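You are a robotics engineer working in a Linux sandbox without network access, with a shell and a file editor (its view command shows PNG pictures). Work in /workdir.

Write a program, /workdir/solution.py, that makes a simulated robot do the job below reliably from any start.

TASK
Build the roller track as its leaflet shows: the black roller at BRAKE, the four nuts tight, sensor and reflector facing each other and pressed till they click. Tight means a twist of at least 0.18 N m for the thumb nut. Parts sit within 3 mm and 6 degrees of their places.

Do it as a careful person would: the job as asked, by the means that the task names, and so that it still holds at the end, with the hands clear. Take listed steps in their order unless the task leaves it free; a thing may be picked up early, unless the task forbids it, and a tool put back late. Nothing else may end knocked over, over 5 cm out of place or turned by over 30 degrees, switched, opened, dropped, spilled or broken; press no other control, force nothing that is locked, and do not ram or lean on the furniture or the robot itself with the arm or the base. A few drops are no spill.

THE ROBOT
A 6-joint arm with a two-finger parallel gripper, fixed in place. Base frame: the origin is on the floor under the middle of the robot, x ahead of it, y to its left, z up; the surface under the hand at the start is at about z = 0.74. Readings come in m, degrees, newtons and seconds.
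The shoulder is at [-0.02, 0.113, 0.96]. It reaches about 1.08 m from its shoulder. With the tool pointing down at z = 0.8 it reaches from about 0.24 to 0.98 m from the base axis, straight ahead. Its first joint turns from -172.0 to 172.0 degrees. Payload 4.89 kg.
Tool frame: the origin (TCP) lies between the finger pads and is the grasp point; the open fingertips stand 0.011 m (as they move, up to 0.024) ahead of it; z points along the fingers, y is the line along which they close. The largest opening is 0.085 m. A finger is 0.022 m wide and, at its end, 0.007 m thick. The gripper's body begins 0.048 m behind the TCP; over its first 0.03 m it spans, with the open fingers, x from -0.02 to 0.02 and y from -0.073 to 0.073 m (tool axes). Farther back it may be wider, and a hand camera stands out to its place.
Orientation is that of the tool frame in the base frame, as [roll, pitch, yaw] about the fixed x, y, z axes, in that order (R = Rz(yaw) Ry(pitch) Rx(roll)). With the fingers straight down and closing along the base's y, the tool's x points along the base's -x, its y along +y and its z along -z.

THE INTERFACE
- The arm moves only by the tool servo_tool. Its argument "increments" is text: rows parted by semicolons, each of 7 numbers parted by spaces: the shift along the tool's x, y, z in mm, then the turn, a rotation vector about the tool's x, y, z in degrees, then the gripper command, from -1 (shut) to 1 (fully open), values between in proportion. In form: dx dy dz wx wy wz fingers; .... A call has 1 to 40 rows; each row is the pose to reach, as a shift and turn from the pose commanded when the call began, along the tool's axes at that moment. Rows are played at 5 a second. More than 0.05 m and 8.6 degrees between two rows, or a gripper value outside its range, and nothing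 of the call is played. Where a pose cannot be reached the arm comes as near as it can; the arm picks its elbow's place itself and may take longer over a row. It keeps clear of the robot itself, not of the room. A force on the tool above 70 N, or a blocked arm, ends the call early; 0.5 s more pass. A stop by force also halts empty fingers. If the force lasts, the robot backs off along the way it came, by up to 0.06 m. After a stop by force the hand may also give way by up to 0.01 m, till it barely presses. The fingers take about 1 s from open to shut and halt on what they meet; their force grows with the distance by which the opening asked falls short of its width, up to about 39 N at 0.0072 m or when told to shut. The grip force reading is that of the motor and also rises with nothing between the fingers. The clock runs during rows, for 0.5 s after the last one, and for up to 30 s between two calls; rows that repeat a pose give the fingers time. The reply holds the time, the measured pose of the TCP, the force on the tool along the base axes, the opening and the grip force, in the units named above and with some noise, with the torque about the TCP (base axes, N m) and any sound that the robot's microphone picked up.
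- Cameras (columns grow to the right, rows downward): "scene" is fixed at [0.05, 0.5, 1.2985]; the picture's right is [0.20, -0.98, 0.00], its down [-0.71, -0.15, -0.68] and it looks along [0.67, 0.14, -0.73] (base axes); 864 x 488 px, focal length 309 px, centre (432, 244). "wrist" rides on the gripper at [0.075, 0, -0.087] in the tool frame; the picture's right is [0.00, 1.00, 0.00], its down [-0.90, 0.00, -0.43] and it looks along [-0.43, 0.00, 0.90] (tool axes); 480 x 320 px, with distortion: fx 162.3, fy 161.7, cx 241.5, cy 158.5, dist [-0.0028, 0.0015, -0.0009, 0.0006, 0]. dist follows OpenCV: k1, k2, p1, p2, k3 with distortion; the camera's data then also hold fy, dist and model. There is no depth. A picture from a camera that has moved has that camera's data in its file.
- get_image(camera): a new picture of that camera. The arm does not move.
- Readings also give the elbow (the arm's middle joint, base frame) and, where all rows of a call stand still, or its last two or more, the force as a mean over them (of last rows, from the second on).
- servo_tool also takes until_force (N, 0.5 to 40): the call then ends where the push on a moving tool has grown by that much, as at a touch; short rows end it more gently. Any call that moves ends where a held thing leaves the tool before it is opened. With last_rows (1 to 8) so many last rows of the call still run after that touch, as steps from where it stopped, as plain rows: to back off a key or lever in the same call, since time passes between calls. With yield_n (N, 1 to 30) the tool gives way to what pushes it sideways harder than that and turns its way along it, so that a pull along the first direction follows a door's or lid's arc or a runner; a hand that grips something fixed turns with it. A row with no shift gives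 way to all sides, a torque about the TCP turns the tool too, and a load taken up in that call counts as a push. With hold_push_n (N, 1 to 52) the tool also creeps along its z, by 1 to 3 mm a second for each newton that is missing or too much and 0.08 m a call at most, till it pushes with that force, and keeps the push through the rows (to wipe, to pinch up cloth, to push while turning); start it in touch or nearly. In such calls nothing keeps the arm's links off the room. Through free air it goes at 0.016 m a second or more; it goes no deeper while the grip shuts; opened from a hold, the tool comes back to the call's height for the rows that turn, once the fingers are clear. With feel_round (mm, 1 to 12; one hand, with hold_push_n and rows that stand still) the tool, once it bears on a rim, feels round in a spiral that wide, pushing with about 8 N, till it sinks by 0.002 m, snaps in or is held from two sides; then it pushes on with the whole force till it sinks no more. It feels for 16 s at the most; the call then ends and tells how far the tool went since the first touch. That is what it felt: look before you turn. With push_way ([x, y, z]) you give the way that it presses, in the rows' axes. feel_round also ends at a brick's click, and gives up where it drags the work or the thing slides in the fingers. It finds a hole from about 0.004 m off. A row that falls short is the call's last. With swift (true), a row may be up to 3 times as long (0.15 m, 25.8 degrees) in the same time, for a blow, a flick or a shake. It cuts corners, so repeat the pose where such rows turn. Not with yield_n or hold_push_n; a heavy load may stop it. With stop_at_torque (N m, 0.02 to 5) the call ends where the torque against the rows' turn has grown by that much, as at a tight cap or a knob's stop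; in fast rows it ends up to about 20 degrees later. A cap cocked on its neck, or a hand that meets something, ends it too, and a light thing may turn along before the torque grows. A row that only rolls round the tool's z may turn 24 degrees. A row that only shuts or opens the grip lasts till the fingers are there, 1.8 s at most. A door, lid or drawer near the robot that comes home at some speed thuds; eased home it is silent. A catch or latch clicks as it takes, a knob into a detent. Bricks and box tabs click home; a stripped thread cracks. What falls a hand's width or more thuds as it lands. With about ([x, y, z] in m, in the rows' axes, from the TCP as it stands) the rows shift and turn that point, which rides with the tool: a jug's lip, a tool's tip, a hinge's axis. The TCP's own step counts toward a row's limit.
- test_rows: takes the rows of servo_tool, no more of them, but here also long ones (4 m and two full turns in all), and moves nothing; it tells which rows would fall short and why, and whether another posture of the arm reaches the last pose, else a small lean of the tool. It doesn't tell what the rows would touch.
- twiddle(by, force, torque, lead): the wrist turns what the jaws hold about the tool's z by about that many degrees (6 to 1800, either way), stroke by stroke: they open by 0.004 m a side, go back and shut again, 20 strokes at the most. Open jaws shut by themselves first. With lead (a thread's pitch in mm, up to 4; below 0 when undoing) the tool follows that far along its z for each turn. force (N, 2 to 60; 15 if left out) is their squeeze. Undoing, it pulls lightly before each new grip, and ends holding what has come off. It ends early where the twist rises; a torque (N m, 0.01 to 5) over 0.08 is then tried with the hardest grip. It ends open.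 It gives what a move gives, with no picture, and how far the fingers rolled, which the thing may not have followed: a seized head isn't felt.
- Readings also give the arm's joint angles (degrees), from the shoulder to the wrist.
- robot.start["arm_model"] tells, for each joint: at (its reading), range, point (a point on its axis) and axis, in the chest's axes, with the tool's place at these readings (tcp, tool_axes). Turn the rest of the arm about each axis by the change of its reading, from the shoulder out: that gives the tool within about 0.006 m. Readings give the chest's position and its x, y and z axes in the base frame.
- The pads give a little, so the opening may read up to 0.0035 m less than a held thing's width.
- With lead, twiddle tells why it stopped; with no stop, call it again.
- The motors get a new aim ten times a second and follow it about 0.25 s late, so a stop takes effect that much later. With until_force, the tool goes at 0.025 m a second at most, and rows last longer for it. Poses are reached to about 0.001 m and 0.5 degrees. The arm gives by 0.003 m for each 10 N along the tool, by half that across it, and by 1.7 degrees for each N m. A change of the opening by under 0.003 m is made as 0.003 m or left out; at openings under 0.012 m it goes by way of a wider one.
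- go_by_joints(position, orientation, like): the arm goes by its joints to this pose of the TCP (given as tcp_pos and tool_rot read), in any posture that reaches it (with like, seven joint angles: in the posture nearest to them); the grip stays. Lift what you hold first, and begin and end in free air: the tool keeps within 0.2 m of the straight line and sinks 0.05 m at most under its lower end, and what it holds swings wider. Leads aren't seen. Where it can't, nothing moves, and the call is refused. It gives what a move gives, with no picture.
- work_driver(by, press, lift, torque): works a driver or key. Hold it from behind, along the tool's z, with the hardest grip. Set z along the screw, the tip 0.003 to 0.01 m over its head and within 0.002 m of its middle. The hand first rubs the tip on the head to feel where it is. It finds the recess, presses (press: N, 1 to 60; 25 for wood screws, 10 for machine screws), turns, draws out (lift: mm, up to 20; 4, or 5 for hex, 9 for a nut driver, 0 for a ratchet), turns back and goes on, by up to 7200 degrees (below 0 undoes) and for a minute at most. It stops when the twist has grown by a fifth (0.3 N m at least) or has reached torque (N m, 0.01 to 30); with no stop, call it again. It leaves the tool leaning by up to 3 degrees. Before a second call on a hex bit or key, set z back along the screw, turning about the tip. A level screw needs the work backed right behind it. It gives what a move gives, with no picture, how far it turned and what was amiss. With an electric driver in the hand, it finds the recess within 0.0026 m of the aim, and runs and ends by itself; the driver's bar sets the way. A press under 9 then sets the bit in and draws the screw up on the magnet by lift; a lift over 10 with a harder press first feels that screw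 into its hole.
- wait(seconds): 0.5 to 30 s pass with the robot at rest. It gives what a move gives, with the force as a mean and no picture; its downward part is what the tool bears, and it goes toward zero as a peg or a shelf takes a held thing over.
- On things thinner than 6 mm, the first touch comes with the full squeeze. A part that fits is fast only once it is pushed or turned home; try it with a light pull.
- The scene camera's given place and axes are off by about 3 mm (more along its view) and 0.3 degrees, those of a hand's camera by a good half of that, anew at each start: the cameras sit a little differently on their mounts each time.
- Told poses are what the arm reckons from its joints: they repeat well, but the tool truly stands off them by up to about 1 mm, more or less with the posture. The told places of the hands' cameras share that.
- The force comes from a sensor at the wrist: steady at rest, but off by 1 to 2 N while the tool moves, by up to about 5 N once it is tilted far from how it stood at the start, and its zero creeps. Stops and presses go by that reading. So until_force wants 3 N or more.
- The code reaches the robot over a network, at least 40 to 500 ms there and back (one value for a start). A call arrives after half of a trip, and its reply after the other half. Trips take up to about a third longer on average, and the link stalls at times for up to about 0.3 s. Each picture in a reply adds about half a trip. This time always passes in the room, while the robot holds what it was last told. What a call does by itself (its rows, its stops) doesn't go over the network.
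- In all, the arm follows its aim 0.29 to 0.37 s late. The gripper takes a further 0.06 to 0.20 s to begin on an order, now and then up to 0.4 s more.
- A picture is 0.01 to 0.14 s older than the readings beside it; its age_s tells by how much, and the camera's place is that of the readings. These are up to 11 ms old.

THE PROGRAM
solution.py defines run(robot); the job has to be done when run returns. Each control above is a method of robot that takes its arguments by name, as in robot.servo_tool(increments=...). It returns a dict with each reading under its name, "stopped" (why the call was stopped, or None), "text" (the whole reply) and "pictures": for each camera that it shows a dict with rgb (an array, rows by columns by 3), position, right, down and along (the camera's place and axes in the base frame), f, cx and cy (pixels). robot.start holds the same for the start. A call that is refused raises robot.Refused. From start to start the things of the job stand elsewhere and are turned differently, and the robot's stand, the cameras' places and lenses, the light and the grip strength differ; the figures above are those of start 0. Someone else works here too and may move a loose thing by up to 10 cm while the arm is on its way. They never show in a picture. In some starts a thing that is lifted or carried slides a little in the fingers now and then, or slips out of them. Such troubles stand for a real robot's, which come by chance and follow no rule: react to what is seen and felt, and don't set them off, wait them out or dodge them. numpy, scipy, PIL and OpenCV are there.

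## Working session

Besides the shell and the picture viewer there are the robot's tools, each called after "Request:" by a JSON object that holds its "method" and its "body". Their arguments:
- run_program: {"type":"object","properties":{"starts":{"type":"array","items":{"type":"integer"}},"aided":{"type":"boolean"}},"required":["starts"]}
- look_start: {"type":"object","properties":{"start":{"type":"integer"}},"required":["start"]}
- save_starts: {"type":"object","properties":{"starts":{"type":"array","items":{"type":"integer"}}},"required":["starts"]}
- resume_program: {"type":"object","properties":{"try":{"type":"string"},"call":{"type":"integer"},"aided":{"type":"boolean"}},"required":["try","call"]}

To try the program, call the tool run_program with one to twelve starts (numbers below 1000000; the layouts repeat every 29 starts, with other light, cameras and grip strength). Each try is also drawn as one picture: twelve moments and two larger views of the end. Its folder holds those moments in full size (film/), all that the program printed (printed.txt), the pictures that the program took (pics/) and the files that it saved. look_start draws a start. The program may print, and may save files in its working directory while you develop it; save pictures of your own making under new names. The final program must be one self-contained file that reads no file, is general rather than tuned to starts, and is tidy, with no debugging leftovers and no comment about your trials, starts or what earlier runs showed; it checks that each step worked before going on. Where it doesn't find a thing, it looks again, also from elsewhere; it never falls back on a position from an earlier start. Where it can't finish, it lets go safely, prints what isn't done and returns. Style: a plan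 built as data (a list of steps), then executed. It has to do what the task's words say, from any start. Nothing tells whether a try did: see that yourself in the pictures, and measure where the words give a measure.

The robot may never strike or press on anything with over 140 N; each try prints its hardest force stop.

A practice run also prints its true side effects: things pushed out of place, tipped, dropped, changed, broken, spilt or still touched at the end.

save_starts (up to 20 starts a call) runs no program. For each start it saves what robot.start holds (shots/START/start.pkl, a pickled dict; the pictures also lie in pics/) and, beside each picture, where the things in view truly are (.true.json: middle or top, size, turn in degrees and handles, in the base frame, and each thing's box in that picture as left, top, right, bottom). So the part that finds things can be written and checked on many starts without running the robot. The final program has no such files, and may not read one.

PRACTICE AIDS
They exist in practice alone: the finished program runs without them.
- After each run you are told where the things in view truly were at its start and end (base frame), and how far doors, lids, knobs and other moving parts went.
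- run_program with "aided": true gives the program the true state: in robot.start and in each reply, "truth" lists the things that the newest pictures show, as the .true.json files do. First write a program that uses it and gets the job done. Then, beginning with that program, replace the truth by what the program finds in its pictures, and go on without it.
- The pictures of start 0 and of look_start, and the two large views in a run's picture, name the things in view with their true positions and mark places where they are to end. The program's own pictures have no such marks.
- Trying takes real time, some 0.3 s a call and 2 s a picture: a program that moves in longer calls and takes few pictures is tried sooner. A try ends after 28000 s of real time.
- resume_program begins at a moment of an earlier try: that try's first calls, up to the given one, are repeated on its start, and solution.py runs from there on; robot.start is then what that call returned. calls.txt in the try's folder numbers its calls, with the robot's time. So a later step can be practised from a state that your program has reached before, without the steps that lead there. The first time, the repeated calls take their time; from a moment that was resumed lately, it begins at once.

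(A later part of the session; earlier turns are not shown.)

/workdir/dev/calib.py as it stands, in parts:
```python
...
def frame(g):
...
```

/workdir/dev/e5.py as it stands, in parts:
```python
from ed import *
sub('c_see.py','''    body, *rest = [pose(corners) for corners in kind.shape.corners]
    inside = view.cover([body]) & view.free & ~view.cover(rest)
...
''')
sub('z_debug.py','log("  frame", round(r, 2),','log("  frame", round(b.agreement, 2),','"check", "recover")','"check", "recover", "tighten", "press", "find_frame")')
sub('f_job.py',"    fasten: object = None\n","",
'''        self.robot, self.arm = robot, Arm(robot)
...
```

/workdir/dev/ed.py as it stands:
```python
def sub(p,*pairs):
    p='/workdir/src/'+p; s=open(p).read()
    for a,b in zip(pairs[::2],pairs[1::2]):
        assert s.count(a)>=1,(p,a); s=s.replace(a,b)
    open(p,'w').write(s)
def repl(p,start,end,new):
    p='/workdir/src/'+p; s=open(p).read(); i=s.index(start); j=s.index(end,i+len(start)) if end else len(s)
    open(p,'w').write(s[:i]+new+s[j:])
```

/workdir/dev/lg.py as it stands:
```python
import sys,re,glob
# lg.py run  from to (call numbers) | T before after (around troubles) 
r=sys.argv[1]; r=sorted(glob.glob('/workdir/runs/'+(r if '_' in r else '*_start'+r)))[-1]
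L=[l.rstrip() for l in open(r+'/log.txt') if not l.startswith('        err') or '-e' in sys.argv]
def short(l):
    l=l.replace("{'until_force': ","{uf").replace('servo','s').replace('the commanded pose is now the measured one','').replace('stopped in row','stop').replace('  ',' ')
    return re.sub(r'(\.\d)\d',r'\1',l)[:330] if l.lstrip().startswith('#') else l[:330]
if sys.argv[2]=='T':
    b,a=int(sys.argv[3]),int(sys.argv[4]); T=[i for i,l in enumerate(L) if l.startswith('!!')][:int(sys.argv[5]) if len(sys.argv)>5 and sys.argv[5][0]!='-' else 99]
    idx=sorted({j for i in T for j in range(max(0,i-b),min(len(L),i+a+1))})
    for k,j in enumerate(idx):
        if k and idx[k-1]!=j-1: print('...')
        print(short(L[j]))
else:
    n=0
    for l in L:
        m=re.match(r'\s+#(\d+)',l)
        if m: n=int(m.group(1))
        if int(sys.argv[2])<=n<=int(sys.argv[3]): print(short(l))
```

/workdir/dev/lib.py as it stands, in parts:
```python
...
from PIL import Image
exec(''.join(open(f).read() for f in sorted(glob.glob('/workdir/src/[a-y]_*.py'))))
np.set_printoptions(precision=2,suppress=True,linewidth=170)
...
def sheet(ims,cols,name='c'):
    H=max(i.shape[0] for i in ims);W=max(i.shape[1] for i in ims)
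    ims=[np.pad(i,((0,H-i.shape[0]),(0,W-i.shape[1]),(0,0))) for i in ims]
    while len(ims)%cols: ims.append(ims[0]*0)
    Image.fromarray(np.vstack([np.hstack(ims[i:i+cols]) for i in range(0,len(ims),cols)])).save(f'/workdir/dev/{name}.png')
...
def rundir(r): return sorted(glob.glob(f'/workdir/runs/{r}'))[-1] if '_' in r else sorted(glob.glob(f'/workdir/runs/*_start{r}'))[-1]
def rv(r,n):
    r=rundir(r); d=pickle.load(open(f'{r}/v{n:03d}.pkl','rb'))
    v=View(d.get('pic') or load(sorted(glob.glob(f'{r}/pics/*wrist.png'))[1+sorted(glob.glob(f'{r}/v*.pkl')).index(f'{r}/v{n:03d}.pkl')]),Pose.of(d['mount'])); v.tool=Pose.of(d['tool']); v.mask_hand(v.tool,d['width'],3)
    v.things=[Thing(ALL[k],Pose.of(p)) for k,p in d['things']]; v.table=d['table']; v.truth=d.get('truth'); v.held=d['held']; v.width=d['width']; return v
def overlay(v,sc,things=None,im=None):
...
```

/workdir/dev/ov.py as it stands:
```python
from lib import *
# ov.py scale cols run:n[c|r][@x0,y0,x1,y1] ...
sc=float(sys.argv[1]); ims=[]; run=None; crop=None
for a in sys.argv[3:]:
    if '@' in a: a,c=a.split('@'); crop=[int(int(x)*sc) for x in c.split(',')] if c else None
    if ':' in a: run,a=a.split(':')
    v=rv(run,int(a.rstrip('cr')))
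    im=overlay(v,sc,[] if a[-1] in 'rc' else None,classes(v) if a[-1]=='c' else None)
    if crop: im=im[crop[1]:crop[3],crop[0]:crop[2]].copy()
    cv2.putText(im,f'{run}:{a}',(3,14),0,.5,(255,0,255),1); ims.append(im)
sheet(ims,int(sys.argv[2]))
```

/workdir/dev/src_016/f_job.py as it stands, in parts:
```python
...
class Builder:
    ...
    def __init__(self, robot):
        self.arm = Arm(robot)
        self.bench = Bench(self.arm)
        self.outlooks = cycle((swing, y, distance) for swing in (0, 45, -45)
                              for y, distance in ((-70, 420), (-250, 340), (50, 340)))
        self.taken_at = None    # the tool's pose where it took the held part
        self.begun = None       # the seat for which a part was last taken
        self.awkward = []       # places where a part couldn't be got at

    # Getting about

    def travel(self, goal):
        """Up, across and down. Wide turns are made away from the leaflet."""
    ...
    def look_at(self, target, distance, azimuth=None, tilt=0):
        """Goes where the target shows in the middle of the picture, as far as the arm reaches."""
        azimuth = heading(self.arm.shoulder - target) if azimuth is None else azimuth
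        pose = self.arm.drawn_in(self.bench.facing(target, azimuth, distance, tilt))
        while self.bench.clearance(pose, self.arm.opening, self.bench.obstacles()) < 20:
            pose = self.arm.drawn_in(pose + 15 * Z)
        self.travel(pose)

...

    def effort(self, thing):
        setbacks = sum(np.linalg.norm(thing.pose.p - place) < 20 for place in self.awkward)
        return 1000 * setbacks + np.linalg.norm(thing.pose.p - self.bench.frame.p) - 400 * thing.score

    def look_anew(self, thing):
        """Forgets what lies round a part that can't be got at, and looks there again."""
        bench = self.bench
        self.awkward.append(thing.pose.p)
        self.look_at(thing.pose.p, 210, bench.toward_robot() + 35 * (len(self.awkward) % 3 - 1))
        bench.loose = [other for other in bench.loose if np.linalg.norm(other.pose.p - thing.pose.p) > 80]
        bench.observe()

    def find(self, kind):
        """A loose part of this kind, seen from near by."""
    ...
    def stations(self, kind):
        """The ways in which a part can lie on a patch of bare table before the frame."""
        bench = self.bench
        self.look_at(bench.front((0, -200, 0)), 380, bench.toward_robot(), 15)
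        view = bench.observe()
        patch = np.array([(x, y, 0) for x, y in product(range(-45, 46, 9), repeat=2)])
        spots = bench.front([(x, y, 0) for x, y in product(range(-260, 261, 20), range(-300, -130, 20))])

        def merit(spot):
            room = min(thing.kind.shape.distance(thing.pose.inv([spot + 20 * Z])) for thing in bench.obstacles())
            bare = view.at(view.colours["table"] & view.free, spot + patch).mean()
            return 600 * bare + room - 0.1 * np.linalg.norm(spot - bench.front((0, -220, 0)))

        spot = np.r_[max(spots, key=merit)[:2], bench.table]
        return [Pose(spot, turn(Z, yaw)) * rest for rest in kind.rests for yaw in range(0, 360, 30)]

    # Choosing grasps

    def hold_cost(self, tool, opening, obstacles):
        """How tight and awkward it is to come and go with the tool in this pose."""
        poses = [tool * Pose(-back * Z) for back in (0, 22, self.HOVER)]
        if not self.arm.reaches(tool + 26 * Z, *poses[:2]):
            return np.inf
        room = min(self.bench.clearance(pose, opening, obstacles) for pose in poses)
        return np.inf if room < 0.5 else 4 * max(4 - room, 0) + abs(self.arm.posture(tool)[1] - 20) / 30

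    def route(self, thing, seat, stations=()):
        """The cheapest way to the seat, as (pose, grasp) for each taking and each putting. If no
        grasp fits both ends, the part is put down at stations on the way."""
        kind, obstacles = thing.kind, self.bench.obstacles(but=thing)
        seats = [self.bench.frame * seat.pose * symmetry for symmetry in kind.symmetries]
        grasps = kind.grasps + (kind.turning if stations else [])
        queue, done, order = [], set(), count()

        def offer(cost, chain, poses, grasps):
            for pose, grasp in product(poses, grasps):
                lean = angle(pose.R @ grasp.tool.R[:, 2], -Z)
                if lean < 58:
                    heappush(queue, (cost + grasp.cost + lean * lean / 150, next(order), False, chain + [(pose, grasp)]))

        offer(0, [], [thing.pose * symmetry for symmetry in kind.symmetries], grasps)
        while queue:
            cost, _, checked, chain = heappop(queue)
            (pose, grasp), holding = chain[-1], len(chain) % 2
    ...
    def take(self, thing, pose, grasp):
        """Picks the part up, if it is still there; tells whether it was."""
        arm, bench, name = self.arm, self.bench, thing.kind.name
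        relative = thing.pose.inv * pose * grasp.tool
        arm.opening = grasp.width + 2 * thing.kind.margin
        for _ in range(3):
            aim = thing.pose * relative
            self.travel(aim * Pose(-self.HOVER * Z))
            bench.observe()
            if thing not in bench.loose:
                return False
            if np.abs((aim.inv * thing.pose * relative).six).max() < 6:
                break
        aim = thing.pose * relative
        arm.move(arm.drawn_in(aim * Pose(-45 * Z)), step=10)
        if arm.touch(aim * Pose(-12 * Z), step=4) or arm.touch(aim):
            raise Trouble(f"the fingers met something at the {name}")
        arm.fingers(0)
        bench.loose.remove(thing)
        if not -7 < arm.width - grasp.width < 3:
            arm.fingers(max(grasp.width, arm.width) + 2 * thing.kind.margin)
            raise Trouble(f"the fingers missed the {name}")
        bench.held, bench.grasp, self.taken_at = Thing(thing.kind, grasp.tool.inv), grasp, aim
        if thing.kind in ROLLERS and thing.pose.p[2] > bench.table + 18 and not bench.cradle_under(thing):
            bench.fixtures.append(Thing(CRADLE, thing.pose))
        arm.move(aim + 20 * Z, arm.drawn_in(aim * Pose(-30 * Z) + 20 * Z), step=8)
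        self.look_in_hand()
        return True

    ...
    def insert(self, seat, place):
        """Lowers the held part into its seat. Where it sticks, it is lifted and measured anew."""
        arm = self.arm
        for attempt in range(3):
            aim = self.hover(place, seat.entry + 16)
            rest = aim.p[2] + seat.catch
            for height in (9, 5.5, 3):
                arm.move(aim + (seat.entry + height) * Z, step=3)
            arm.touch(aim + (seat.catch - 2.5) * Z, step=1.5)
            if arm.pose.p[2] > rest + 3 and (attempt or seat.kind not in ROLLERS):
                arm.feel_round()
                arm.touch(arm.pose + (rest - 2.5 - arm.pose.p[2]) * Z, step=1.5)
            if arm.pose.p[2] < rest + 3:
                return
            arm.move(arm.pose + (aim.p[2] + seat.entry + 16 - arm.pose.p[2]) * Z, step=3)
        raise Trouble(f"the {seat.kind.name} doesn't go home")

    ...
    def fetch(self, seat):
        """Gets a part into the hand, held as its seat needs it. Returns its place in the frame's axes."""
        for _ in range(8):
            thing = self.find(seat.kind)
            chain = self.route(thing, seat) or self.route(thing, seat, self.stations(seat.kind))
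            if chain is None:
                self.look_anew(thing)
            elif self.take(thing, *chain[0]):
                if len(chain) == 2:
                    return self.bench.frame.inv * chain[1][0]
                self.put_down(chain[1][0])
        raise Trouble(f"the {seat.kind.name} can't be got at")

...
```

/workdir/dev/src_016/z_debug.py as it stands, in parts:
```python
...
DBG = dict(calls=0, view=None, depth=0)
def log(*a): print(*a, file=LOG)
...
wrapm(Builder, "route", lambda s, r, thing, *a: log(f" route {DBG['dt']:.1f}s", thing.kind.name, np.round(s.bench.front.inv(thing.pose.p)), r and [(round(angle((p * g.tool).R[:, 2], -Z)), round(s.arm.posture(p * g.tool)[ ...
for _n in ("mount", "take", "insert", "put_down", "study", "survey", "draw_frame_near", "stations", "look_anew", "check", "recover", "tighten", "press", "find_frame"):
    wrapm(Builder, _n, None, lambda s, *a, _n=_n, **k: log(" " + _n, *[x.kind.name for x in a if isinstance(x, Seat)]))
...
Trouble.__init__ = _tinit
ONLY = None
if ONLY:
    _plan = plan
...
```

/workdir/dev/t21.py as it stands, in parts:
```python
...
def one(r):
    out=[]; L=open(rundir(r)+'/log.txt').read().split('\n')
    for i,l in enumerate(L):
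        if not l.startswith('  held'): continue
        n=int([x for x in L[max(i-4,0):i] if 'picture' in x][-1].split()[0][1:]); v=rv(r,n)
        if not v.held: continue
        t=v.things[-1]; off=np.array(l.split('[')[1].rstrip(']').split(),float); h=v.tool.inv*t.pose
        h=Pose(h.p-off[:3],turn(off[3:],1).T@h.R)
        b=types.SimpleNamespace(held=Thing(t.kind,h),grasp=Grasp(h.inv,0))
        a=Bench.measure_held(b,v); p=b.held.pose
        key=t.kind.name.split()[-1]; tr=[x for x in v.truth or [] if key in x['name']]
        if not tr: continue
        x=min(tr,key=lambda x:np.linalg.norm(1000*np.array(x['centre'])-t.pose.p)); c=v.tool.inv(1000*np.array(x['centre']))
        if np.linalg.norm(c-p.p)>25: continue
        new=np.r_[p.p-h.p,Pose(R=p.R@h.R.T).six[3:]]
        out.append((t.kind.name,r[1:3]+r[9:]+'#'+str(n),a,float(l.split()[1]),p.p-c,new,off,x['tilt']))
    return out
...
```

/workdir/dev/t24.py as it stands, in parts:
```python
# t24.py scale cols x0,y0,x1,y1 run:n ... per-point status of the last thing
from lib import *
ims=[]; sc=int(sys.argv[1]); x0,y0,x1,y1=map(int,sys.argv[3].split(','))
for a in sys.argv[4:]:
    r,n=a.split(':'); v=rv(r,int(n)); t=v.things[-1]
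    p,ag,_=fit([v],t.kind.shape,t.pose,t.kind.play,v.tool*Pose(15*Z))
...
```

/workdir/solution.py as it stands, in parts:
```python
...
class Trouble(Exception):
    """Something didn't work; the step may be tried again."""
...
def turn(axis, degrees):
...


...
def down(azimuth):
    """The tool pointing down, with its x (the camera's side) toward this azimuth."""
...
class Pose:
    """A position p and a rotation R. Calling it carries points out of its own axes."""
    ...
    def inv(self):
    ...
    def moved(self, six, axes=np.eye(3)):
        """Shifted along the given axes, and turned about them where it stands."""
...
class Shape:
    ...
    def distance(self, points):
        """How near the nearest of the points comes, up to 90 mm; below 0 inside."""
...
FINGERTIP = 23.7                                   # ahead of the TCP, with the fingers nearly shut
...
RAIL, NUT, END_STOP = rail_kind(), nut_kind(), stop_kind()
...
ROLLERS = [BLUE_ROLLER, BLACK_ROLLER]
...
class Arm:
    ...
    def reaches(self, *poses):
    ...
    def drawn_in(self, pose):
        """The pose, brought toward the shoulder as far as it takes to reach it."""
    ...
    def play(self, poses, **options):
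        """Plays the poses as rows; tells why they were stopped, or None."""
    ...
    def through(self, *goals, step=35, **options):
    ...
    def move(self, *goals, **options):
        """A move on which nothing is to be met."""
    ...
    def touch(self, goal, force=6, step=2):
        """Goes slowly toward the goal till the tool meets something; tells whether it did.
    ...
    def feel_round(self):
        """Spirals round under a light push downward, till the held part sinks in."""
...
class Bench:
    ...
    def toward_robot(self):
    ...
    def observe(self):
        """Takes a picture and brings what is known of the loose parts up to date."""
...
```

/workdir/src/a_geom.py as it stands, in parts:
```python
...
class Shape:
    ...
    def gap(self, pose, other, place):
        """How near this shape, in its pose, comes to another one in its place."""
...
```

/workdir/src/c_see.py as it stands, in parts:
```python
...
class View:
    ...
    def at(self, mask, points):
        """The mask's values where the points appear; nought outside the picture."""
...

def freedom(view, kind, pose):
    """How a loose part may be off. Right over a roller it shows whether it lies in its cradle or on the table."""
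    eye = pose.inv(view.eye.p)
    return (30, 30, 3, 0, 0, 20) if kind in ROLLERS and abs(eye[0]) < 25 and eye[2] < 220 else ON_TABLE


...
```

```bash
cd /workdir/dev; rm -f c.png; python3 t24.py 7 4 214,160,270,215 016_start21:267 015_start14:351 016_start20:196 016_start20:226 015_start13:289 016_start18:231 016_start18:261 016_start18:233 2>&1 | tail -3
```

```text
(no output)
```

View /workdir/dev/c.png

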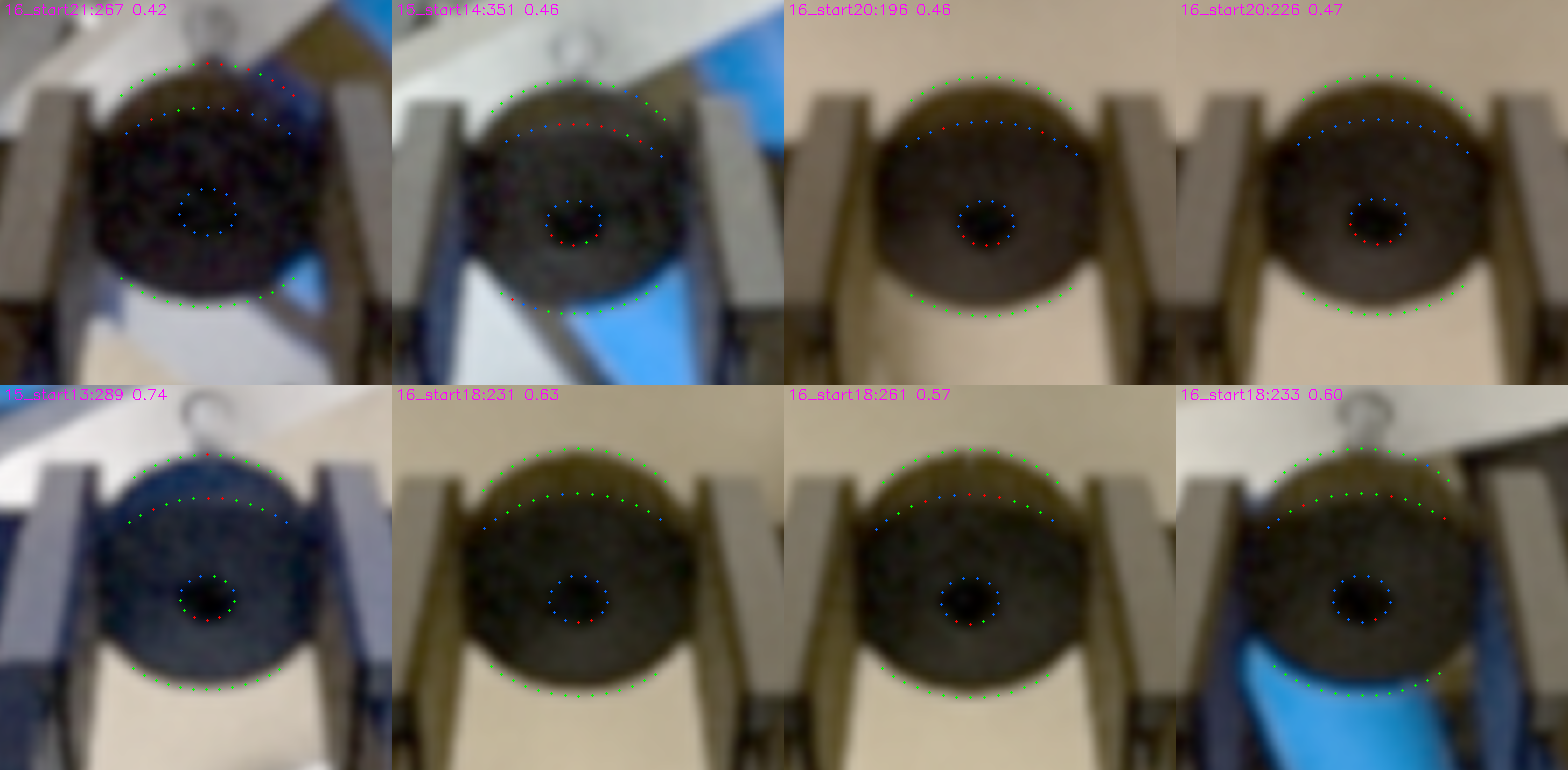

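```bash
cd /workdir/dev; python3 - <<'E'
from ed import *
sub('f_job.py','''        self.awkward = []       # places where a part couldn't be got at
''','''        self.awkward = []       # places where a part couldn't be got at
        self.balked = []        # poses on the way to which the fingers met something
''')
repl('f_job.py','    def effort(self, thing):','    def look_anew','''    def setbacks(self, thing):
        return sum(np.linalg.norm(thing.pose.p - place) < 20 for place in self.awkward)

    def effort(self, thing):
        return 1000 * self.setbacks(thing) + np.linalg.norm(thing.pose.p - self.bench.frame.p) - 400 * thing.score

''')
repl('f_job.py','        patch = np.array([(x, y, 0) for x, y in product(range(-45','    # Choosing grasps','''        spots = bench.front([(x, y, 0) for x, y in product(range(-260, 261, 20), range(-300, -130, 20))])

        def merit(spot):
            room = min(thing.kind.shape.distance(thing.pose.inv([spot + 20 * Z])) for thing in bench.obstacles())
            return 600 * bareness(view, spot) + room - 0.1 * np.linalg.norm(spot - bench.front((0, -220, 0)))

        spot = np.r_[max(spots, key=merit)[:2], bench.table]
        return [Pose(spot, turn(Z, yaw)) * rest for rest in kind.rests for yaw in range(0, 360, 30)]

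    def slide_clear(self, thing):
        """Slides a hemmed-in part to where it has more room, under the shut fingertips."""
        arm, bench, shape = self.arm, self.bench, thing.kind.shape
        self.look_at(thing.pose.p, 260, bench.toward_robot())
        view, obstacles = bench.observe(), bench.obstacles(but=thing)

        def room(shift):
            return min(shape.gap(thing.pose + shift, other.kind.shape, other.pose) for other in obstacles)

        shifts = [turn(Z, way) @ (length, 0, 0) for way, length in product(range(0, 360, 30), (20, 35, 50))]
        shifts = [shift for shift in shifts if min(room(shift / 2), room(shift)) > min(room(0) - 1, 3)]
        if thing not in bench.loose or not shifts:
            return
        shift = max(shifts, key=lambda s: min(room(s), 50) + 80 * bareness(view, np.r_[thing.pose.p[:2], bench.table] + s))
        top = np.r_[thing.pose.p[:2], thing.pose(shape.skeleton)[:, 2].max() + FINGERTIP]
        costs = {tool: max(self.hold_cost(tool + s, 0, obstacles) for s in (0, shift))
                 for tool in [Pose(top, down(azimuth)) for azimuth in range(0, 360, 15)]}
        tool = min(costs, key=costs.get)
        if costs[tool] == np.inf:
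            return
        arm.opening = 0
        self.travel(tool + 40 * Z)
        if arm.touch(tool + 8 * Z, step=4) or not arm.touch(tool + -4 * Z, force=4, step=1):
            raise Trouble(f"the fingertips don't find the top of the {thing.kind.name}")
        arm.through(arm.pose + shift, step=2.5, hold_push_n=8)
        arm.move(arm.pose + 10 * Z, arm.drawn_in(arm.pose + self.HOVER * Z), step=10)

''')
sub('c_see.py','''def freedom(view''','''def bareness(view, spot):
    """The share of a hand-sized patch round the spot that shows bare table."""
    patch = np.array([(x, y, 0) for x, y in product(range(-45, 46, 9), repeat=2)])
    return view.at(view.colours["table"] & view.free, spot + patch).mean()


def freedom(view''')
sub('f_job.py','''        if not self.arm.reaches(tool + 26 * Z, *poses[:2]):
            return np.inf
''','''        balked = any(np.abs((tool.inv * pose).six).max() < 5 for pose in self.balked)
        if balked or not self.arm.reaches(tool + 26 * Z, *poses[:2]):
            return np.inf
''','''            raise Trouble(f"the fingers met something at the {name}")
''','''            self.awkward.append(thing.pose.p)
            self.balked.append(aim)
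            raise Trouble(f"the fingers met something at the {name}")
''','''            if chain is None:
                self.look_anew(thing)
''','''            if chain is None:
                if self.setbacks(thing):
                    self.slide_clear(thing)
                self.look_anew(thing)
''','''            if arm.pose.p[2] > rest + 3 and (attempt or seat.kind not in ROLLERS):
                arm.feel_round()
''','''            stuck_at = np.inf
            while rest + 3 < arm.pose.p[2] < stuck_at - 3 and (attempt or seat.kind not in ROLLERS):
                stuck_at = arm.pose.p[2]
                arm.feel_round()
''')
sub('z_debug.py','"look_anew",','"look_anew", "slide_clear",')
sub('z_debug.py','ONLY = None\n','''HOOK = None
if HOOK: exec(HOOK)
ONLY = None
''')
E
cat > build.py <<'E'
import glob,sys
A=sys.argv[1:]; final=A==['final']; hook=[a[1:] for a in A if a[0]=='@']; A=[a for a in A if a[0]!='@']
s=''.join(open(f).read() for f in sorted(glob.glob('/workdir/src/[a-y]_*.py')))
if final: s=''.join(l for l in s.splitlines(True) if not l.rstrip().endswith('#D')).rstrip()+'\n'
else:
    s+=open('/workdir/src/z_debug.py').read()
    if A: s=s.replace('ONLY = None','ONLY = '+repr(A))
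    if hook: s=s.replace('HOOK = None','HOOK = '+repr(''.join(open(f'/workdir/dev/h_{h}.py').read() for h in hook)))
compile(s,'solution.py','exec'); open('/workdir/solution.py','w').write(s); print(len(s.splitlines()),'lines')
E
cat > h_drop.py <<'E'
# drop every kind several times at the end of the lift, and log how it lands
def drop_test(self, kind):
    arm, bench = self.arm, self.bench
    seat = [s[2] for s in _plan0() if len(s) > 2 and s[2].kind is kind][0]
    thing = self.find(kind); chain = self.route(thing, seat)
    if not chain or not self.take(thing, *chain[0]): return
    k = DBG["k"] = DBG.get("k", 0) + 1
    if k % 3 == 1: arm.move(arm.pose + 25 * Z)
    if k % 3 == 2: arm.move(arm.pose.moved((0, 0, 0, 0, 10, 0), arm.pose * Pose(15 * Z)))
    arm.opening = arm.width + 4
    arm.play([arm.pose + 6 * i * Z for i in range(1, 5)]); bench.held = None
    arm.opening = 85
    self.look_at(thing.pose.p, 230, bench.toward_robot()); bench.observe()
    key = kind.name.split()[-1]
    x = min([x for x in DBG["truth"] if key in x["name"]], key=lambda x: np.linalg.norm(1000 * np.array(x["centre"]) - thing.pose.p))
    log("DROP", k % 3, kind.name, np.round(1000 * np.array(x["centre"]) - thing.pose.p), x["tilt"], x["foot_top_z"])
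_plan0 = plan
def plan(): return _plan0()[:3] + [("drop", drop_test, k) for k in [NUT] * 6 + [END_STOP] * 3 + [RAIL] * 3]
E
python3 build.py @drop
```

```text
1508 lines
```

Request:
{"method": "run_program", "body": {"starts": [24,25], "aided": true}}

```text
start 24: the program ran to its end; ended at 77 s after 44 calls; force stops 0; side effects: none; picture: runs/017_start24/film.png
truly, at the start (base frame, m): track frame middle [0.588, 0.516, 0.784], turned -46.0 degrees; black brake roller middle [0.413, 0.763, 0.761], turned -43.0 degrees; blue roller middle [0.325, 0.846, 0.761], turned -43.0 degrees; blue roller middle [0.369, 0.805, 0.761], turned -43.0 degrees; blue roller middle [0.456, 0.722, 0.761], turned -43.0 degrees; blue roller middle [0.751, 0.355, 0.761], turned -44.0 degrees; blue roller middle [0.794, 0.314, 0.761], turned -44.0 degrees; blue roller middle [0.837, 0.272, 0.761], turned -44.0 degrees; guide rail middle [0.477, 0.262, 0.748], turned -39.0 degrees; guide rail middle [0.455, 0.403, 0.748], turned -58.0 degrees; end stop middle [0.896, 0.196, 0.758], turned 148.0 degrees; thumb nut middle [0.235, 0.573, 0.747], turned -96.0 degrees; thumb nut middle [0.687, 0.139, 0.747], turned 60.0 degrees; thumb nut middle [0.362, 0.64, 0.747], turned 125.0 degrees; thumb nut middle [0.787, 0.081, 0.747], turned 70.0 degrees; light sensor middle [0.61, 0.273, 0.751], turned 93.0 degrees
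truly, at the end (base frame, m): 
Traceback (most recent call last):
  File "solution.py", line 1506, in run
    try: _run(Spy(robot))
         ~~~~^^^^^^^^^^^^
  File "solution.py", line 1434, in run
    if not (works(name, action) or any(works(name, [Builder.recover], action) for _ in range(RETRIES))):
            ~~~~~^^^^^^^^^^^^^^
  File "solution.py", line 1426, in works
    action(builder, *arguments)
    ~~~~~~^^^^^^^^^^^^^^^^^^^^^
  File "<string>", line 15, in drop_test
ValueError: min() iterable argument is empty

start 25: the program ran to its end; ended at 81 s after 44 calls; force stops 0; side effects: none; picture: runs/017_start25/film.png
truly, at the start (base frame, m): track frame middle [0.629, 0.53, 0.784], turned -46.0 degrees; black brake roller middle [0.338, 0.708, 0.761], turned -72.0 degrees; blue roller middle [0.301, 0.822, 0.761], turned -72.0 degrees; blue roller middle [0.319, 0.765, 0.761], turned -72.0 degrees; blue roller middle [0.356, 0.651, 0.761], turned -72.0 degrees; blue roller middle [0.815, 0.351, 0.761], turned -42.0 degrees; blue roller middle [0.86, 0.311, 0.761], turned -42.0 degrees; blue roller middle [0.905, 0.271, 0.761], turned -42.0 degrees; guide rail middle [0.493, 0.346, 0.748], turned -43.0 degrees; guide rail middle [0.514, 0.455, 0.748], turned -43.0 degrees; end stop middle [0.739, 0.094, 0.758], turned 88.0 degrees; thumb nut middle [0.238, 0.613, 0.747], turned -135.0 degrees; thumb nut middle [0.809, 0.024, 0.747], turned 142.0 degrees; thumb nut middle [0.386, 0.504, 0.747], turned -30.0 degrees; thumb nut middle [0.767, 0.228, 0.747], turned 126.0 degrees; light sensor middle [0.673, 0.262, 0.751], turned 167.0 degrees
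truly, at the end (base frame, m): 
Traceback (most recent call last):
  File "solution.py", line 1506, in run
    try: _run(Spy(robot))
         ~~~~^^^^^^^^^^^^
  File "solution.py", line 1434, in run
    if not (works(name, action) or any(works(name, [Builder.recover], action) for _ in range(RETRIES))):
            ~~~~~^^^^^^^^^^^^^^
  File "solution.py", line 1426, in works
    action(builder, *arguments)
    ~~~~~~^^^^^^^^^^^^^^^^^^^^^
  File "<string>", line 15, in drop_test
ValueError: min() iterable argument is empty
```

```bash
cd /workdir/dev; python3 lg.py 017_start24 22 50 | cut -c1-220; rm -f c.png; python3 ov.py 1.6 2 017_start24:44 017_start25:44
```

```text
  #22 picture
 observe 0.1s 16 new: gone:
  #23 t45 s 4 p [-245.4 -77.9 71.9] F [ 0.3 -0.4 0.1] w 35.6
  #24 t48 s {uf6} 10 p [-245.3 -77.2 39.5] F [-0.2 -0.4 -0.1] w 35.6
  #25 t50 s {uf6} 8 p [-245.3 -77.3 26.5] F [-0.2 -0.4 0. ] w 35.6
  #26 t51 s 1 p [-245.3 -77.3 26.7] F [ 0.1 -0.4 0.3] w 26.0
  #27 t54 s 8 p [-245.3 -77.6 77.2] F [-0.1 -0.1 -0.7] w 26.0
  #28 picture
 held 0.7 0.89 [-0.34 -0.15 0.07 0.00 0.00 -0.00]
  #29 t55 s 2 p [-244.9 -78.1 102.7] F [ 0.1 -0.3 -0.6] w 26.0
  #30 t56 s 4 p [-245.2 -78.2 126.5] F [-0.2 -0.2 0. ] w 30.4
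  #31 t58 s 3 p [-246.1 -102.0 127.6] F [-0.4 -0.3 -0.1] w 85.2
  #32 picture
 observe 0.1s 16 new: thumb nut[-337 -63  7]0.88(0.86, 1.0, 0.86) gone:
DROP 1 thumb nut [-53. 79. -0.] 0 [0.74, 0.755]
== drop
 route 0.7s thumb nut [-337. -63.  7.] [(0, 17, 0.0), (0, 15, 0.0)]
 take
  #33 t61 s 7 p [-338.1 -60.7 97.3] F [-0.1 -0.4 -0.1] w 35.6
  #34 picture
 observe 0.1s 16 new: gone:
  #35 t63 s 4 p [-337.9 -60.4 71.4] F [-0.1 -0.5 0. ] w 35.6
  #36 t66 s {uf6} 10 p [-338.6 -60.0 40.1] F [-0.1 -0.4 -0.3] w 35.6
  #37 t68 s {uf6} 8 p [-338.5 -60.9 26.8] F [-0.2 -0.4 0. ] w 35.6
  #38 t69 s 1 p [-338.5 -60.9 26.9] F [-0.1 -0.1 0.3] w 25.6
  #39 t72 s 8 p [-338.3 -60.2 77.3] F [-0.1 -0.1 -0.7] w 25.6
  #40 picture
 held 0.58 0.9 [-0.79 -0.11 -0.00 -0.00 0.00 -0.00]
  #41 t73 s 3 p [-339.0 -58.1 77.0] F [ 0.4 0. -0.9] w 25.6
  #42 t75 s 4 p [-339.0 -58.1 100.7] F [ 0.2 0.4 -0.7] w 29.2
  #43 t77 s 6 p [-338.4 -84.6 128.0] F [-0.2 -0.6 -0.1] w 85.2
  #44 picture
 observe 0.2s 16 new: thumb nut[-300 -96  7]0.87(0.61, 1.0, 1.0) gone:
Traceback (most recent call last):
 File "solution.py", line 1506, in run
  try: _run(Spy(robot))
     ~~~~^^^^^^^^^^^^
 File "solution.py", line 1434, in run
  if not (works(name, action) or any(works(name, [Builder.recover], action) for _ in range(RETRIES))):
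      ~~~~~^^^^^^^^^^^^^^
 File "solution.py", line 1426, in works
  action(builder, *arguments)
  ~~~~~~^^^^^^^^^^^^^^^^^^^^^
 File "<string>", line 15, in drop_test
ValueError: min() iterable argument is empty

END 76.6 44 4.567743827
```

View /workdir/dev/c.png

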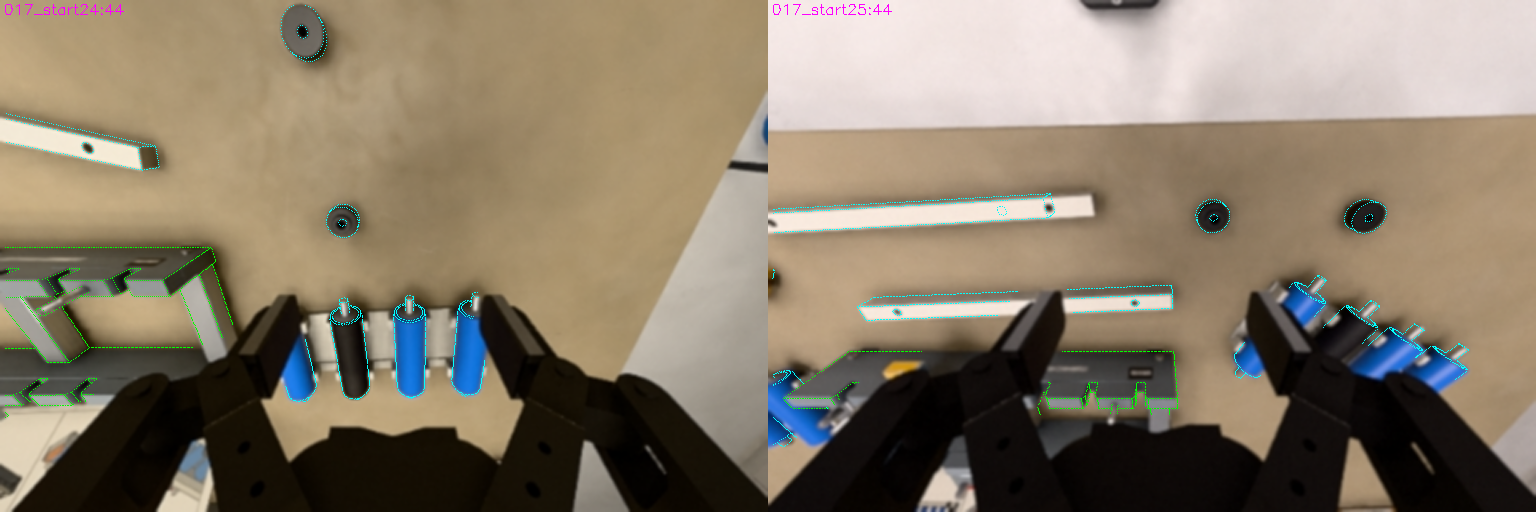

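```bash
cd /workdir/dev; python3 - <<'E'
from lib import *
for r in ('017_start24','017_start25'):
  for n in (32,44):
    v=rv(r,n); print(r,n,[(t['name'],t.get('tilt')) for t in v.truth if 'roller' not in t['name']])
E
python3 - <<'E'
s=open('/workdir/dev/h_drop.py').read()
i=s.index('    x = min(['); j=s.index('_plan0 = plan')
s=s[:i]+'''    log("DROP", k % 3, kind.name, DBG["calls"], [(np.round(1000 * np.array(x["centre"]) - thing.pose.p), x["tilt"], x["foot_top_z"]) for x in DBG["truth"] if key in x["name"] and np.linalg.norm(1000 * np.array(x["centre"]) - thing.pose.p) < 150])
    if kind is NUT: self.awkward += [t.pose.p for t in bench.loose if t not in DBG["l"]]
'''+s[j:]
s=s.replace('''    if k % 3 == 1: arm.move(arm.pose + 25 * Z)
''','').replace('[NUT] * 6','[NUT] * 4').replace('k % 3 == 2','k % 3 == 0').replace('0, 10, 0','0, 4, 0')
open('/workdir/dev/h_drop.py','w').write(s)
E
python3 build.py @drop; rm -f c.png; python3 ov.py 8 3 017_start24:44r@190,115,240,160 017_start24:34r@215,120,265,165 017_start25:44r@250,110,300,155
```

```text
017_start24 32 [('track frame', 0), ('guide rail', 0), ('guide rail', 0), ('end stop', 0), ('thumb nut', 0), ('thumb nut', 0), ('thumb nut', 0), ('thumb nut', 0), ('light sensor', 90)]
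017_start24 44 []
017_start25 32 [('track frame', 0), ('guide rail', 0), ('guide rail', 0), ('end stop', 0), ('thumb nut', 0), ('thumb nut', 0), ('thumb nut', 0), ('thumb nut', 0), ('light sensor', 90)]
017_start25 44 []
1508 lines
```

View /workdir/dev/c.png

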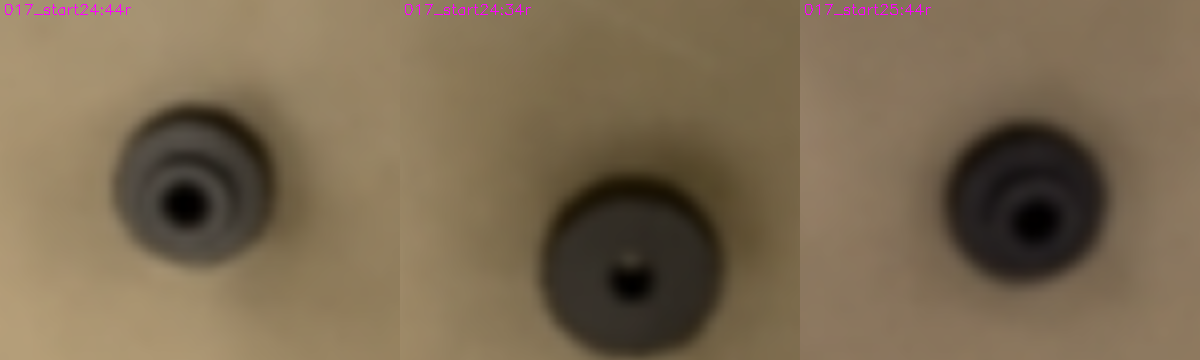

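Request:
{"method": "run_program", "body": {"starts": [24,25,26], "aided": true}}

```text
start 24: the program ran to its end; ended at 346 s after 178 calls; force stops 0; side effects: none; picture: runs/018_start24/film.png
truly, at the start (base frame, m): track frame middle [0.588, 0.516, 0.784], turned -46.0 degrees; black brake roller middle [0.413, 0.763, 0.761], turned -43.0 degrees; blue roller middle [0.325, 0.846, 0.761], turned -43.0 degrees; blue roller middle [0.369, 0.805, 0.761], turned -43.0 degrees; blue roller middle [0.456, 0.722, 0.761], turned -43.0 degrees; blue roller middle [0.751, 0.355, 0.761], turned -44.0 degrees; blue roller middle [0.794, 0.314, 0.761], turned -44.0 degrees; blue roller middle [0.837, 0.272, 0.761], turned -44.0 degrees; guide rail middle [0.477, 0.262, 0.748], turned -39.0 degrees; guide rail middle [0.455, 0.403, 0.748], turned -58.0 degrees; end stop middle [0.896, 0.196, 0.758], turned 148.0 degrees; thumb nut middle [0.235, 0.573, 0.747], turned -96.0 degrees; thumb nut middle [0.687, 0.139, 0.747], turned 60.0 degrees; thumb nut middle [0.362, 0.64, 0.747], turned 125.0 degrees; thumb nut middle [0.787, 0.081, 0.747], turned 70.0 degrees; light sensor middle [0.61, 0.273, 0.751], turned 93.0 degrees
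truly, at the end (base frame, m): 
drop: the fingers missed the thumb nut
The roller track is built.

start 25: the program ran to its end; ended at 259 s after 133 calls; force stops 0; side effects: none; picture: runs/018_start25/film.png
truly, at the start (base frame, m): track frame middle [0.629, 0.53, 0.784], turned -46.0 degrees; black brake roller middle [0.338, 0.708, 0.761], turned -72.0 degrees; blue roller middle [0.301, 0.822, 0.761], turned -72.0 degrees; blue roller middle [0.319, 0.765, 0.761], turned -72.0 degrees; blue roller middle [0.356, 0.651, 0.761], turned -72.0 degrees; blue roller middle [0.815, 0.351, 0.761], turned -42.0 degrees; blue roller middle [0.86, 0.311, 0.761], turned -42.0 degrees; blue roller middle [0.905, 0.271, 0.761], turned -42.0 degrees; guide rail middle [0.493, 0.346, 0.748], turned -43.0 degrees; guide rail middle [0.514, 0.455, 0.748], turned -43.0 degrees; end stop middle [0.739, 0.094, 0.758], turned 88.0 degrees; thumb nut middle [0.238, 0.613, 0.747], turned -135.0 degrees; thumb nut middle [0.809, 0.024, 0.747], turned 142.0 degrees; thumb nut middle [0.386, 0.504, 0.747], turned -30.0 degrees; thumb nut middle [0.767, 0.228, 0.747], turned 126.0 degrees; light sensor middle [0.673, 0.262, 0.751], turned 167.0 degrees
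truly, at the end (base frame, m): track frame middle [0.629, 0.53, 0.784], turned -46.0 degrees; black brake roller middle [0.338, 0.708, 0.761], turned -72.0 degrees; blue roller middle [0.301, 0.822, 0.761], turned -72.0 degrees; blue roller middle [0.319, 0.765, 0.761], turned -72.0 degrees; blue roller middle [0.356, 0.651, 0.761], turned -72.0 degrees; blue roller middle [0.815, 0.351, 0.761], turned -42.0 degrees; blue roller middle [0.86, 0.311, 0.761], turned -42.0 degrees; blue roller middle [0.905, 0.271, 0.761], turned -42.0 degrees; guide rail middle [0.493, 0.346, 0.748], turned -43.0 degrees; guide rail middle [0.511, 0.459, 0.748], turned -43.0 degrees; end stop middle [0.756, 0.093, 0.758], turned 87.0 degrees; thumb nut middle [0.193, 0.59, 0.747], turned 2.0 degrees; thumb nut middle [0.422, 0.454, 0.747], turned 113.0 degrees; thumb nut middle [0.756, 0.214, 0.753], turned 142.0 degrees; light sensor middle [0.673, 0.262, 0.751], turned 167.0 degrees; reflector middle [0.703, 0.198, 0.75], turned -165.0 degrees
The roller track is built.

start 26: the program ran to its end; ended at 276 s after 142 calls; force stops 0; side effects: none; picture: runs/018_start26/film.png
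truly, at the start (base frame, m): track frame middle [0.652, 0.528, 0.784], turned -45.0 degrees; black brake roller middle [0.429, 0.834, 0.761], turned -24.0 degrees; blue roller middle [0.32, 0.883, 0.761], turned -24.0 degrees; blue roller middle [0.374, 0.858, 0.761], turned -24.0 degrees; blue roller middle [0.483, 0.809, 0.761], turned -24.0 degrees; blue roller middle [0.82, 0.373, 0.761], turned -47.0 degrees; blue roller middle [0.861, 0.329, 0.761], turned -47.0 degrees; blue roller middle [0.901, 0.285, 0.761], turned -47.0 degrees; guide rail middle [0.529, 0.3, 0.748], turned -48.0 degrees; guide rail middle [0.507, 0.45, 0.748], turned -46.0 degrees; end stop middle [0.967, 0.175, 0.758], turned -106.0 degrees; thumb nut middle [0.297, 0.617, 0.747], turned 27.0 degrees; thumb nut middle [0.721, 0.15, 0.747], turned 42.0 degrees; thumb nut middle [0.395, 0.492, 0.747], turned -160.0 degrees; thumb nut middle [0.726, 0.289, 0.747], turned 26.0 degrees; light sensor middle [0.65, 0.296, 0.751], turned -117.0 degrees
truly, at the end (base frame, m): track frame middle [0.652, 0.528, 0.784], turned -45.0 degrees; black brake roller middle [0.429, 0.834, 0.761], turned -24.0 degrees; blue roller middle [0.32, 0.883, 0.761], turned -24.0 degrees; blue roller middle [0.374, 0.858, 0.761], turned -24.0 degrees; blue roller middle [0.483, 0.809, 0.761], turned -24.0 degrees; blue roller middle [0.82, 0.373, 0.761], turned -47.0 degrees; blue roller middle [0.861, 0.329, 0.761], turned -47.0 degrees; blue roller middle [0.901, 0.285, 0.761], turned -47.0 degrees; guide rail middle [0.527, 0.301, 0.748], turned -48.0 degrees; guide rail middle [0.502, 0.449, 0.748], turned -46.0 degrees; thumb nut middle [0.237, 0.615, 0.747], turned 137.0 degrees; thumb nut middle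 [0.721, 0.15, 0.747], turned 42.0 degrees; thumb nut middle [0.394, 0.492, 0.747], turned -153.0 degrees; thumb nut middle [0.726, 0.288, 0.747], turned 31.0 degrees; light sensor middle [0.65, 0.296, 0.751], turned -117.0 degrees; reflector middle [0.681, 0.214, 0.75], turned -145.0 degrees
The roller track is built.
```

```bash
cd /workdir/dev; grep -h -B1 DROP ../runs/018*/log.txt | grep -v '^--' | sed 's/array//g; s/observe [0-9.]*s//' | cut -c1-200 | paste - - | cut -c1-300; cat > t25.py <<'E'
from lib import *
import re
ims=[]
for r in sys.argv[1:]:
    L=open(rundir(r)+'/log.txt').read().split('\n')
    for i,l in enumerate(L):
        if l.startswith('DROP') and 'nut' in l:
            n=int(l.split()[4]); v=rv(r,n); ims.append(overlay(v,1.1,[])[40:290,100:430]); cv2.putText(ims[-1],r+':'+str(n),(3,14),0,.5,(255,0,255),1)
sheet([np.ascontiguousarray(i) for i in ims],4)
E
sed -i 's/ims.append(overlay(v,1.1,\[\])\[40:290,100:430\])/ims.append(overlay(v,1.6,[])[90:380,190:580].copy())/' t25.py; rm -f c.png; python3 t25.py 018_start24 018_start25 018_start26
```

```text
   16 new: thumb nut[-244  -80    7]0.77(0.46, 0.92, 1.0) gone:	DROP 1 thumb nut 31 [(([-128.,  -66.,   -0.]), 0, [0.74, 0.755]), (([-1., -0., -0.]), 0, [0.74, 0.755])]
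   16 new: thumb nut[-284 -218    7]0.78(0.56, 0.9, 1.0) gone:	DROP 2 thumb nut 42 [(([-1., -1., -0.]), 0, [0.74, 0.755]), (([126.,  66.,  -0.]), 0, [0.74, 0.755])]
   16 new: thumb nut[ 293 -145    7]0.87(0.62, 1.0, 1.0) gone:	DROP 0 thumb nut 68 [(([-26., -20.,  -0.]), 180, [0.74, 0.755])]
   16 new: thumb nut[ 435 -100    7]0.87(0.64, 0.99, 1.0) gone:	DROP 1 thumb nut 79 []
   15 new: gone:	DROP 2 end stop 90 []
   15 new: guide rail[ -12 -172    8]0.60(0.71, 0.57, 0.93) gone:	DROP 0 guide rail 154 []
   15 new: guide rail[ 107 -258    8]0.72(0.7, 0.74, 1.0) gone:	DROP 1 guide rail 165 []
   15 new: guide rail[ -12 -172    8]0.57(0.72, 0.52, 0.93) gone:	DROP 2 guide rail 178 []
   16 new: thumb nut[ -90 -201    7]0.83(0.69, 0.89, 1.0) gone:	DROP 1 thumb nut 31 [(([ 35., -50.,  -0.]), 180, [0.74, 0.755])]
   16 new: thumb nut[ 317 -128    7]0.85(0.56, 1.0, 1.0) gone:	DROP 2 thumb nut 42 [(([-12., -14.,   6.]), 90, [0.736, 0.77])]
   16 new: thumb nut[-344 -270    7]0.89(0.67, 1.0, 1.0) gone:	DROP 0 thumb nut 54 [(([-45., -23.,  -0.]), 180, [0.74, 0.755])]
   16 new: thumb nut[ 473 -135    7]0.88(0.68, 0.99, 1.0) gone:	DROP 1 thumb nut 65 []
   16 new: end stop[ 392 -221   18]0.98(0.93, 1.0, 1.0) gone:	DROP 2 end stop 76 []
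   16 new: end stop[ 404 -208   18]0.96(0.94, 0.98, 1.0) gone:	DROP 0 end stop 88 []
   16 new: end stop[ 403 -209   18]0.98(0.94, 1.0, 1.0) gone:	DROP 1 end stop 99 []
   16 new: guide rail[ -26 -132    8]0.85(0.74, 0.9, 1.0) gone:	DROP 2 guide rail 110 []
   16 new: guide rail[ -30 -131    8]0.81(0.74, 0.85, 1.0) gone:	DROP 0 guide rail 122 []
   16 new: guide rail[ -30 -130    8]0.83(0.74, 0.87, 1.0) gone:	DROP 1 guide rail 133 []
   15 new: gone:	DROP 1 thumb nut 31 [(([-1., -1., -0.]), 0, [0.74, 0.755])]
   15 new: thumb nut[ 219 -115    7]0.81(0.52, 0.96, 1.0) gone:	DROP 2 thumb nut 42 [(([  -5., -139.,   -0.]), 0, [0.74, 0.755]), (([-0., -1., -0.]), 0, [0.74, 0.755])]
   16 new: thumb nut[-356 -234    7]0.93(0.78, 1.0, 1.0) gone:	DROP 0 thumb nut 54 [(([-60.,  -3.,  -0.]), 180, [0.74, 0.755])]
   15 new: gone:	DROP 1 thumb nut 65 [(([-0.,  0., -0.]), 0, [0.74, 0.755])]
   15 new: end stop[430 -46  18]0.98(0.93, 1.0, 1.0) gone:	DROP 2 end stop 76 [(([-43.,  12.,  -0.]), 0, [0.74, 0.776])]
   14 new: gone:	DROP 0 end stop 88 [(([ -3., -27.,  -9.]), 90, [0.74, 0.758])]
   15 new: guide rail[ -51 -154    8]0.65(0.72, 0.61, 1.0) gone:	DROP 1 guide rail 119 [(([-0.,  0., -0.]), 0, [0.74, 0.756])]
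   15 new: guide rail[  70 -247    8]0.82(0.67, 0.9, 1.0) gone:	DROP 2 guide rail 130 [(([-2.,  1., -0.]), 0, [0.74, 0.756])]
   15 new: guide rail[ -54 -161    8]0.86(0.7, 0.95, 1.0) gone:	DROP 0 guide rail 142 [(([-4., -1., -0.]), 0, [0.74, 0.756])]
```

View /workdir/dev/c.png

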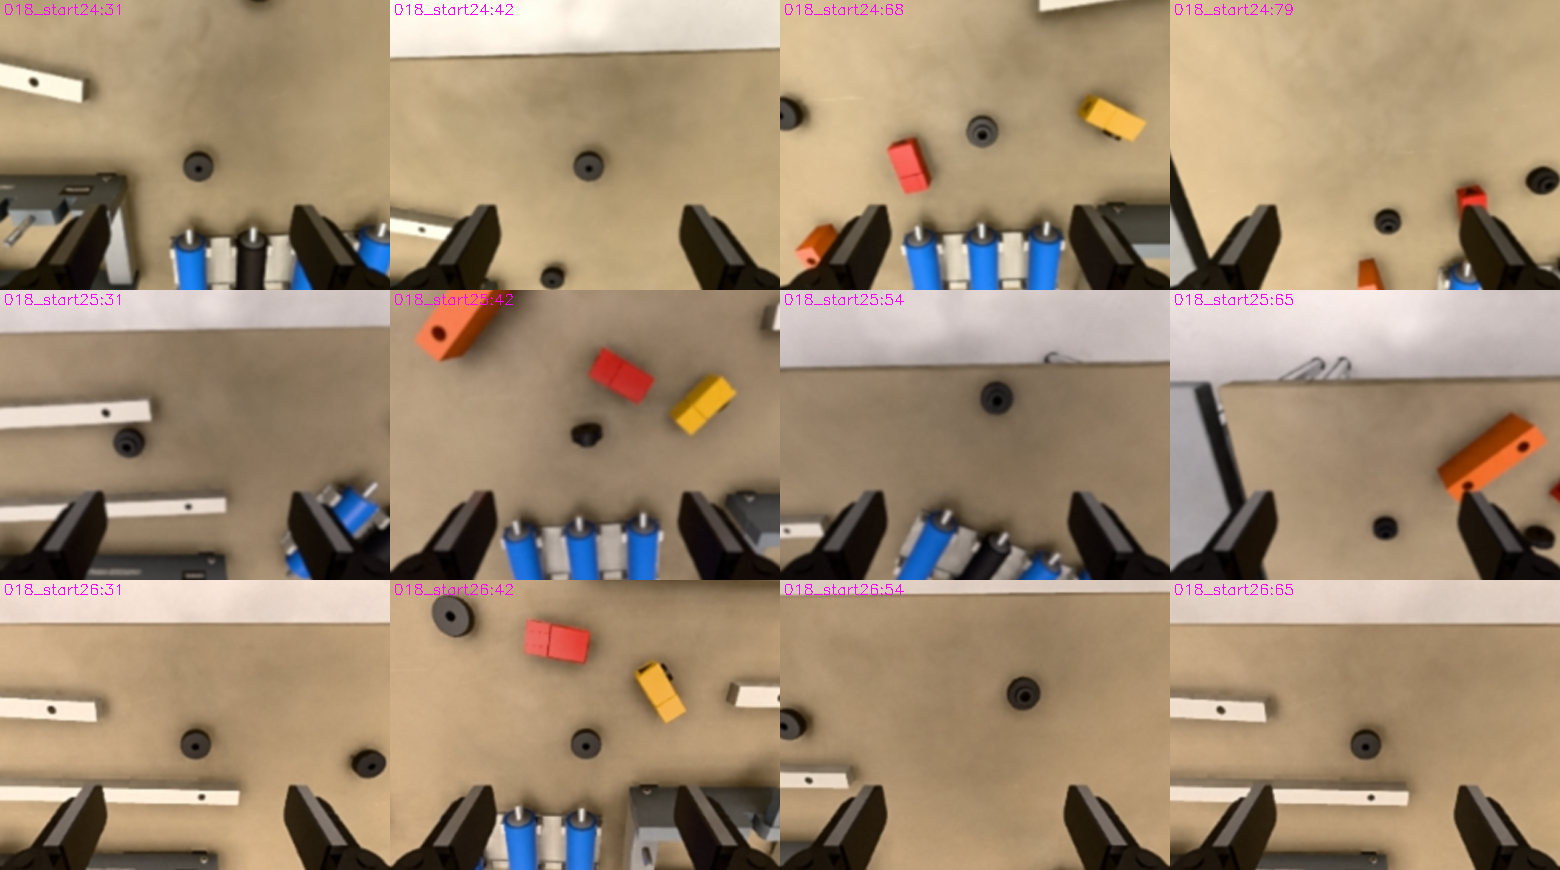

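```bash
cd /workdir/dev; rm -f c.png; python3 ov.py 1.6 2 018_start26:31c 018_start26:65c 018_start24:154 018_start24:90 018_start26:119 018_start26:88
```

```text
(no output)
```

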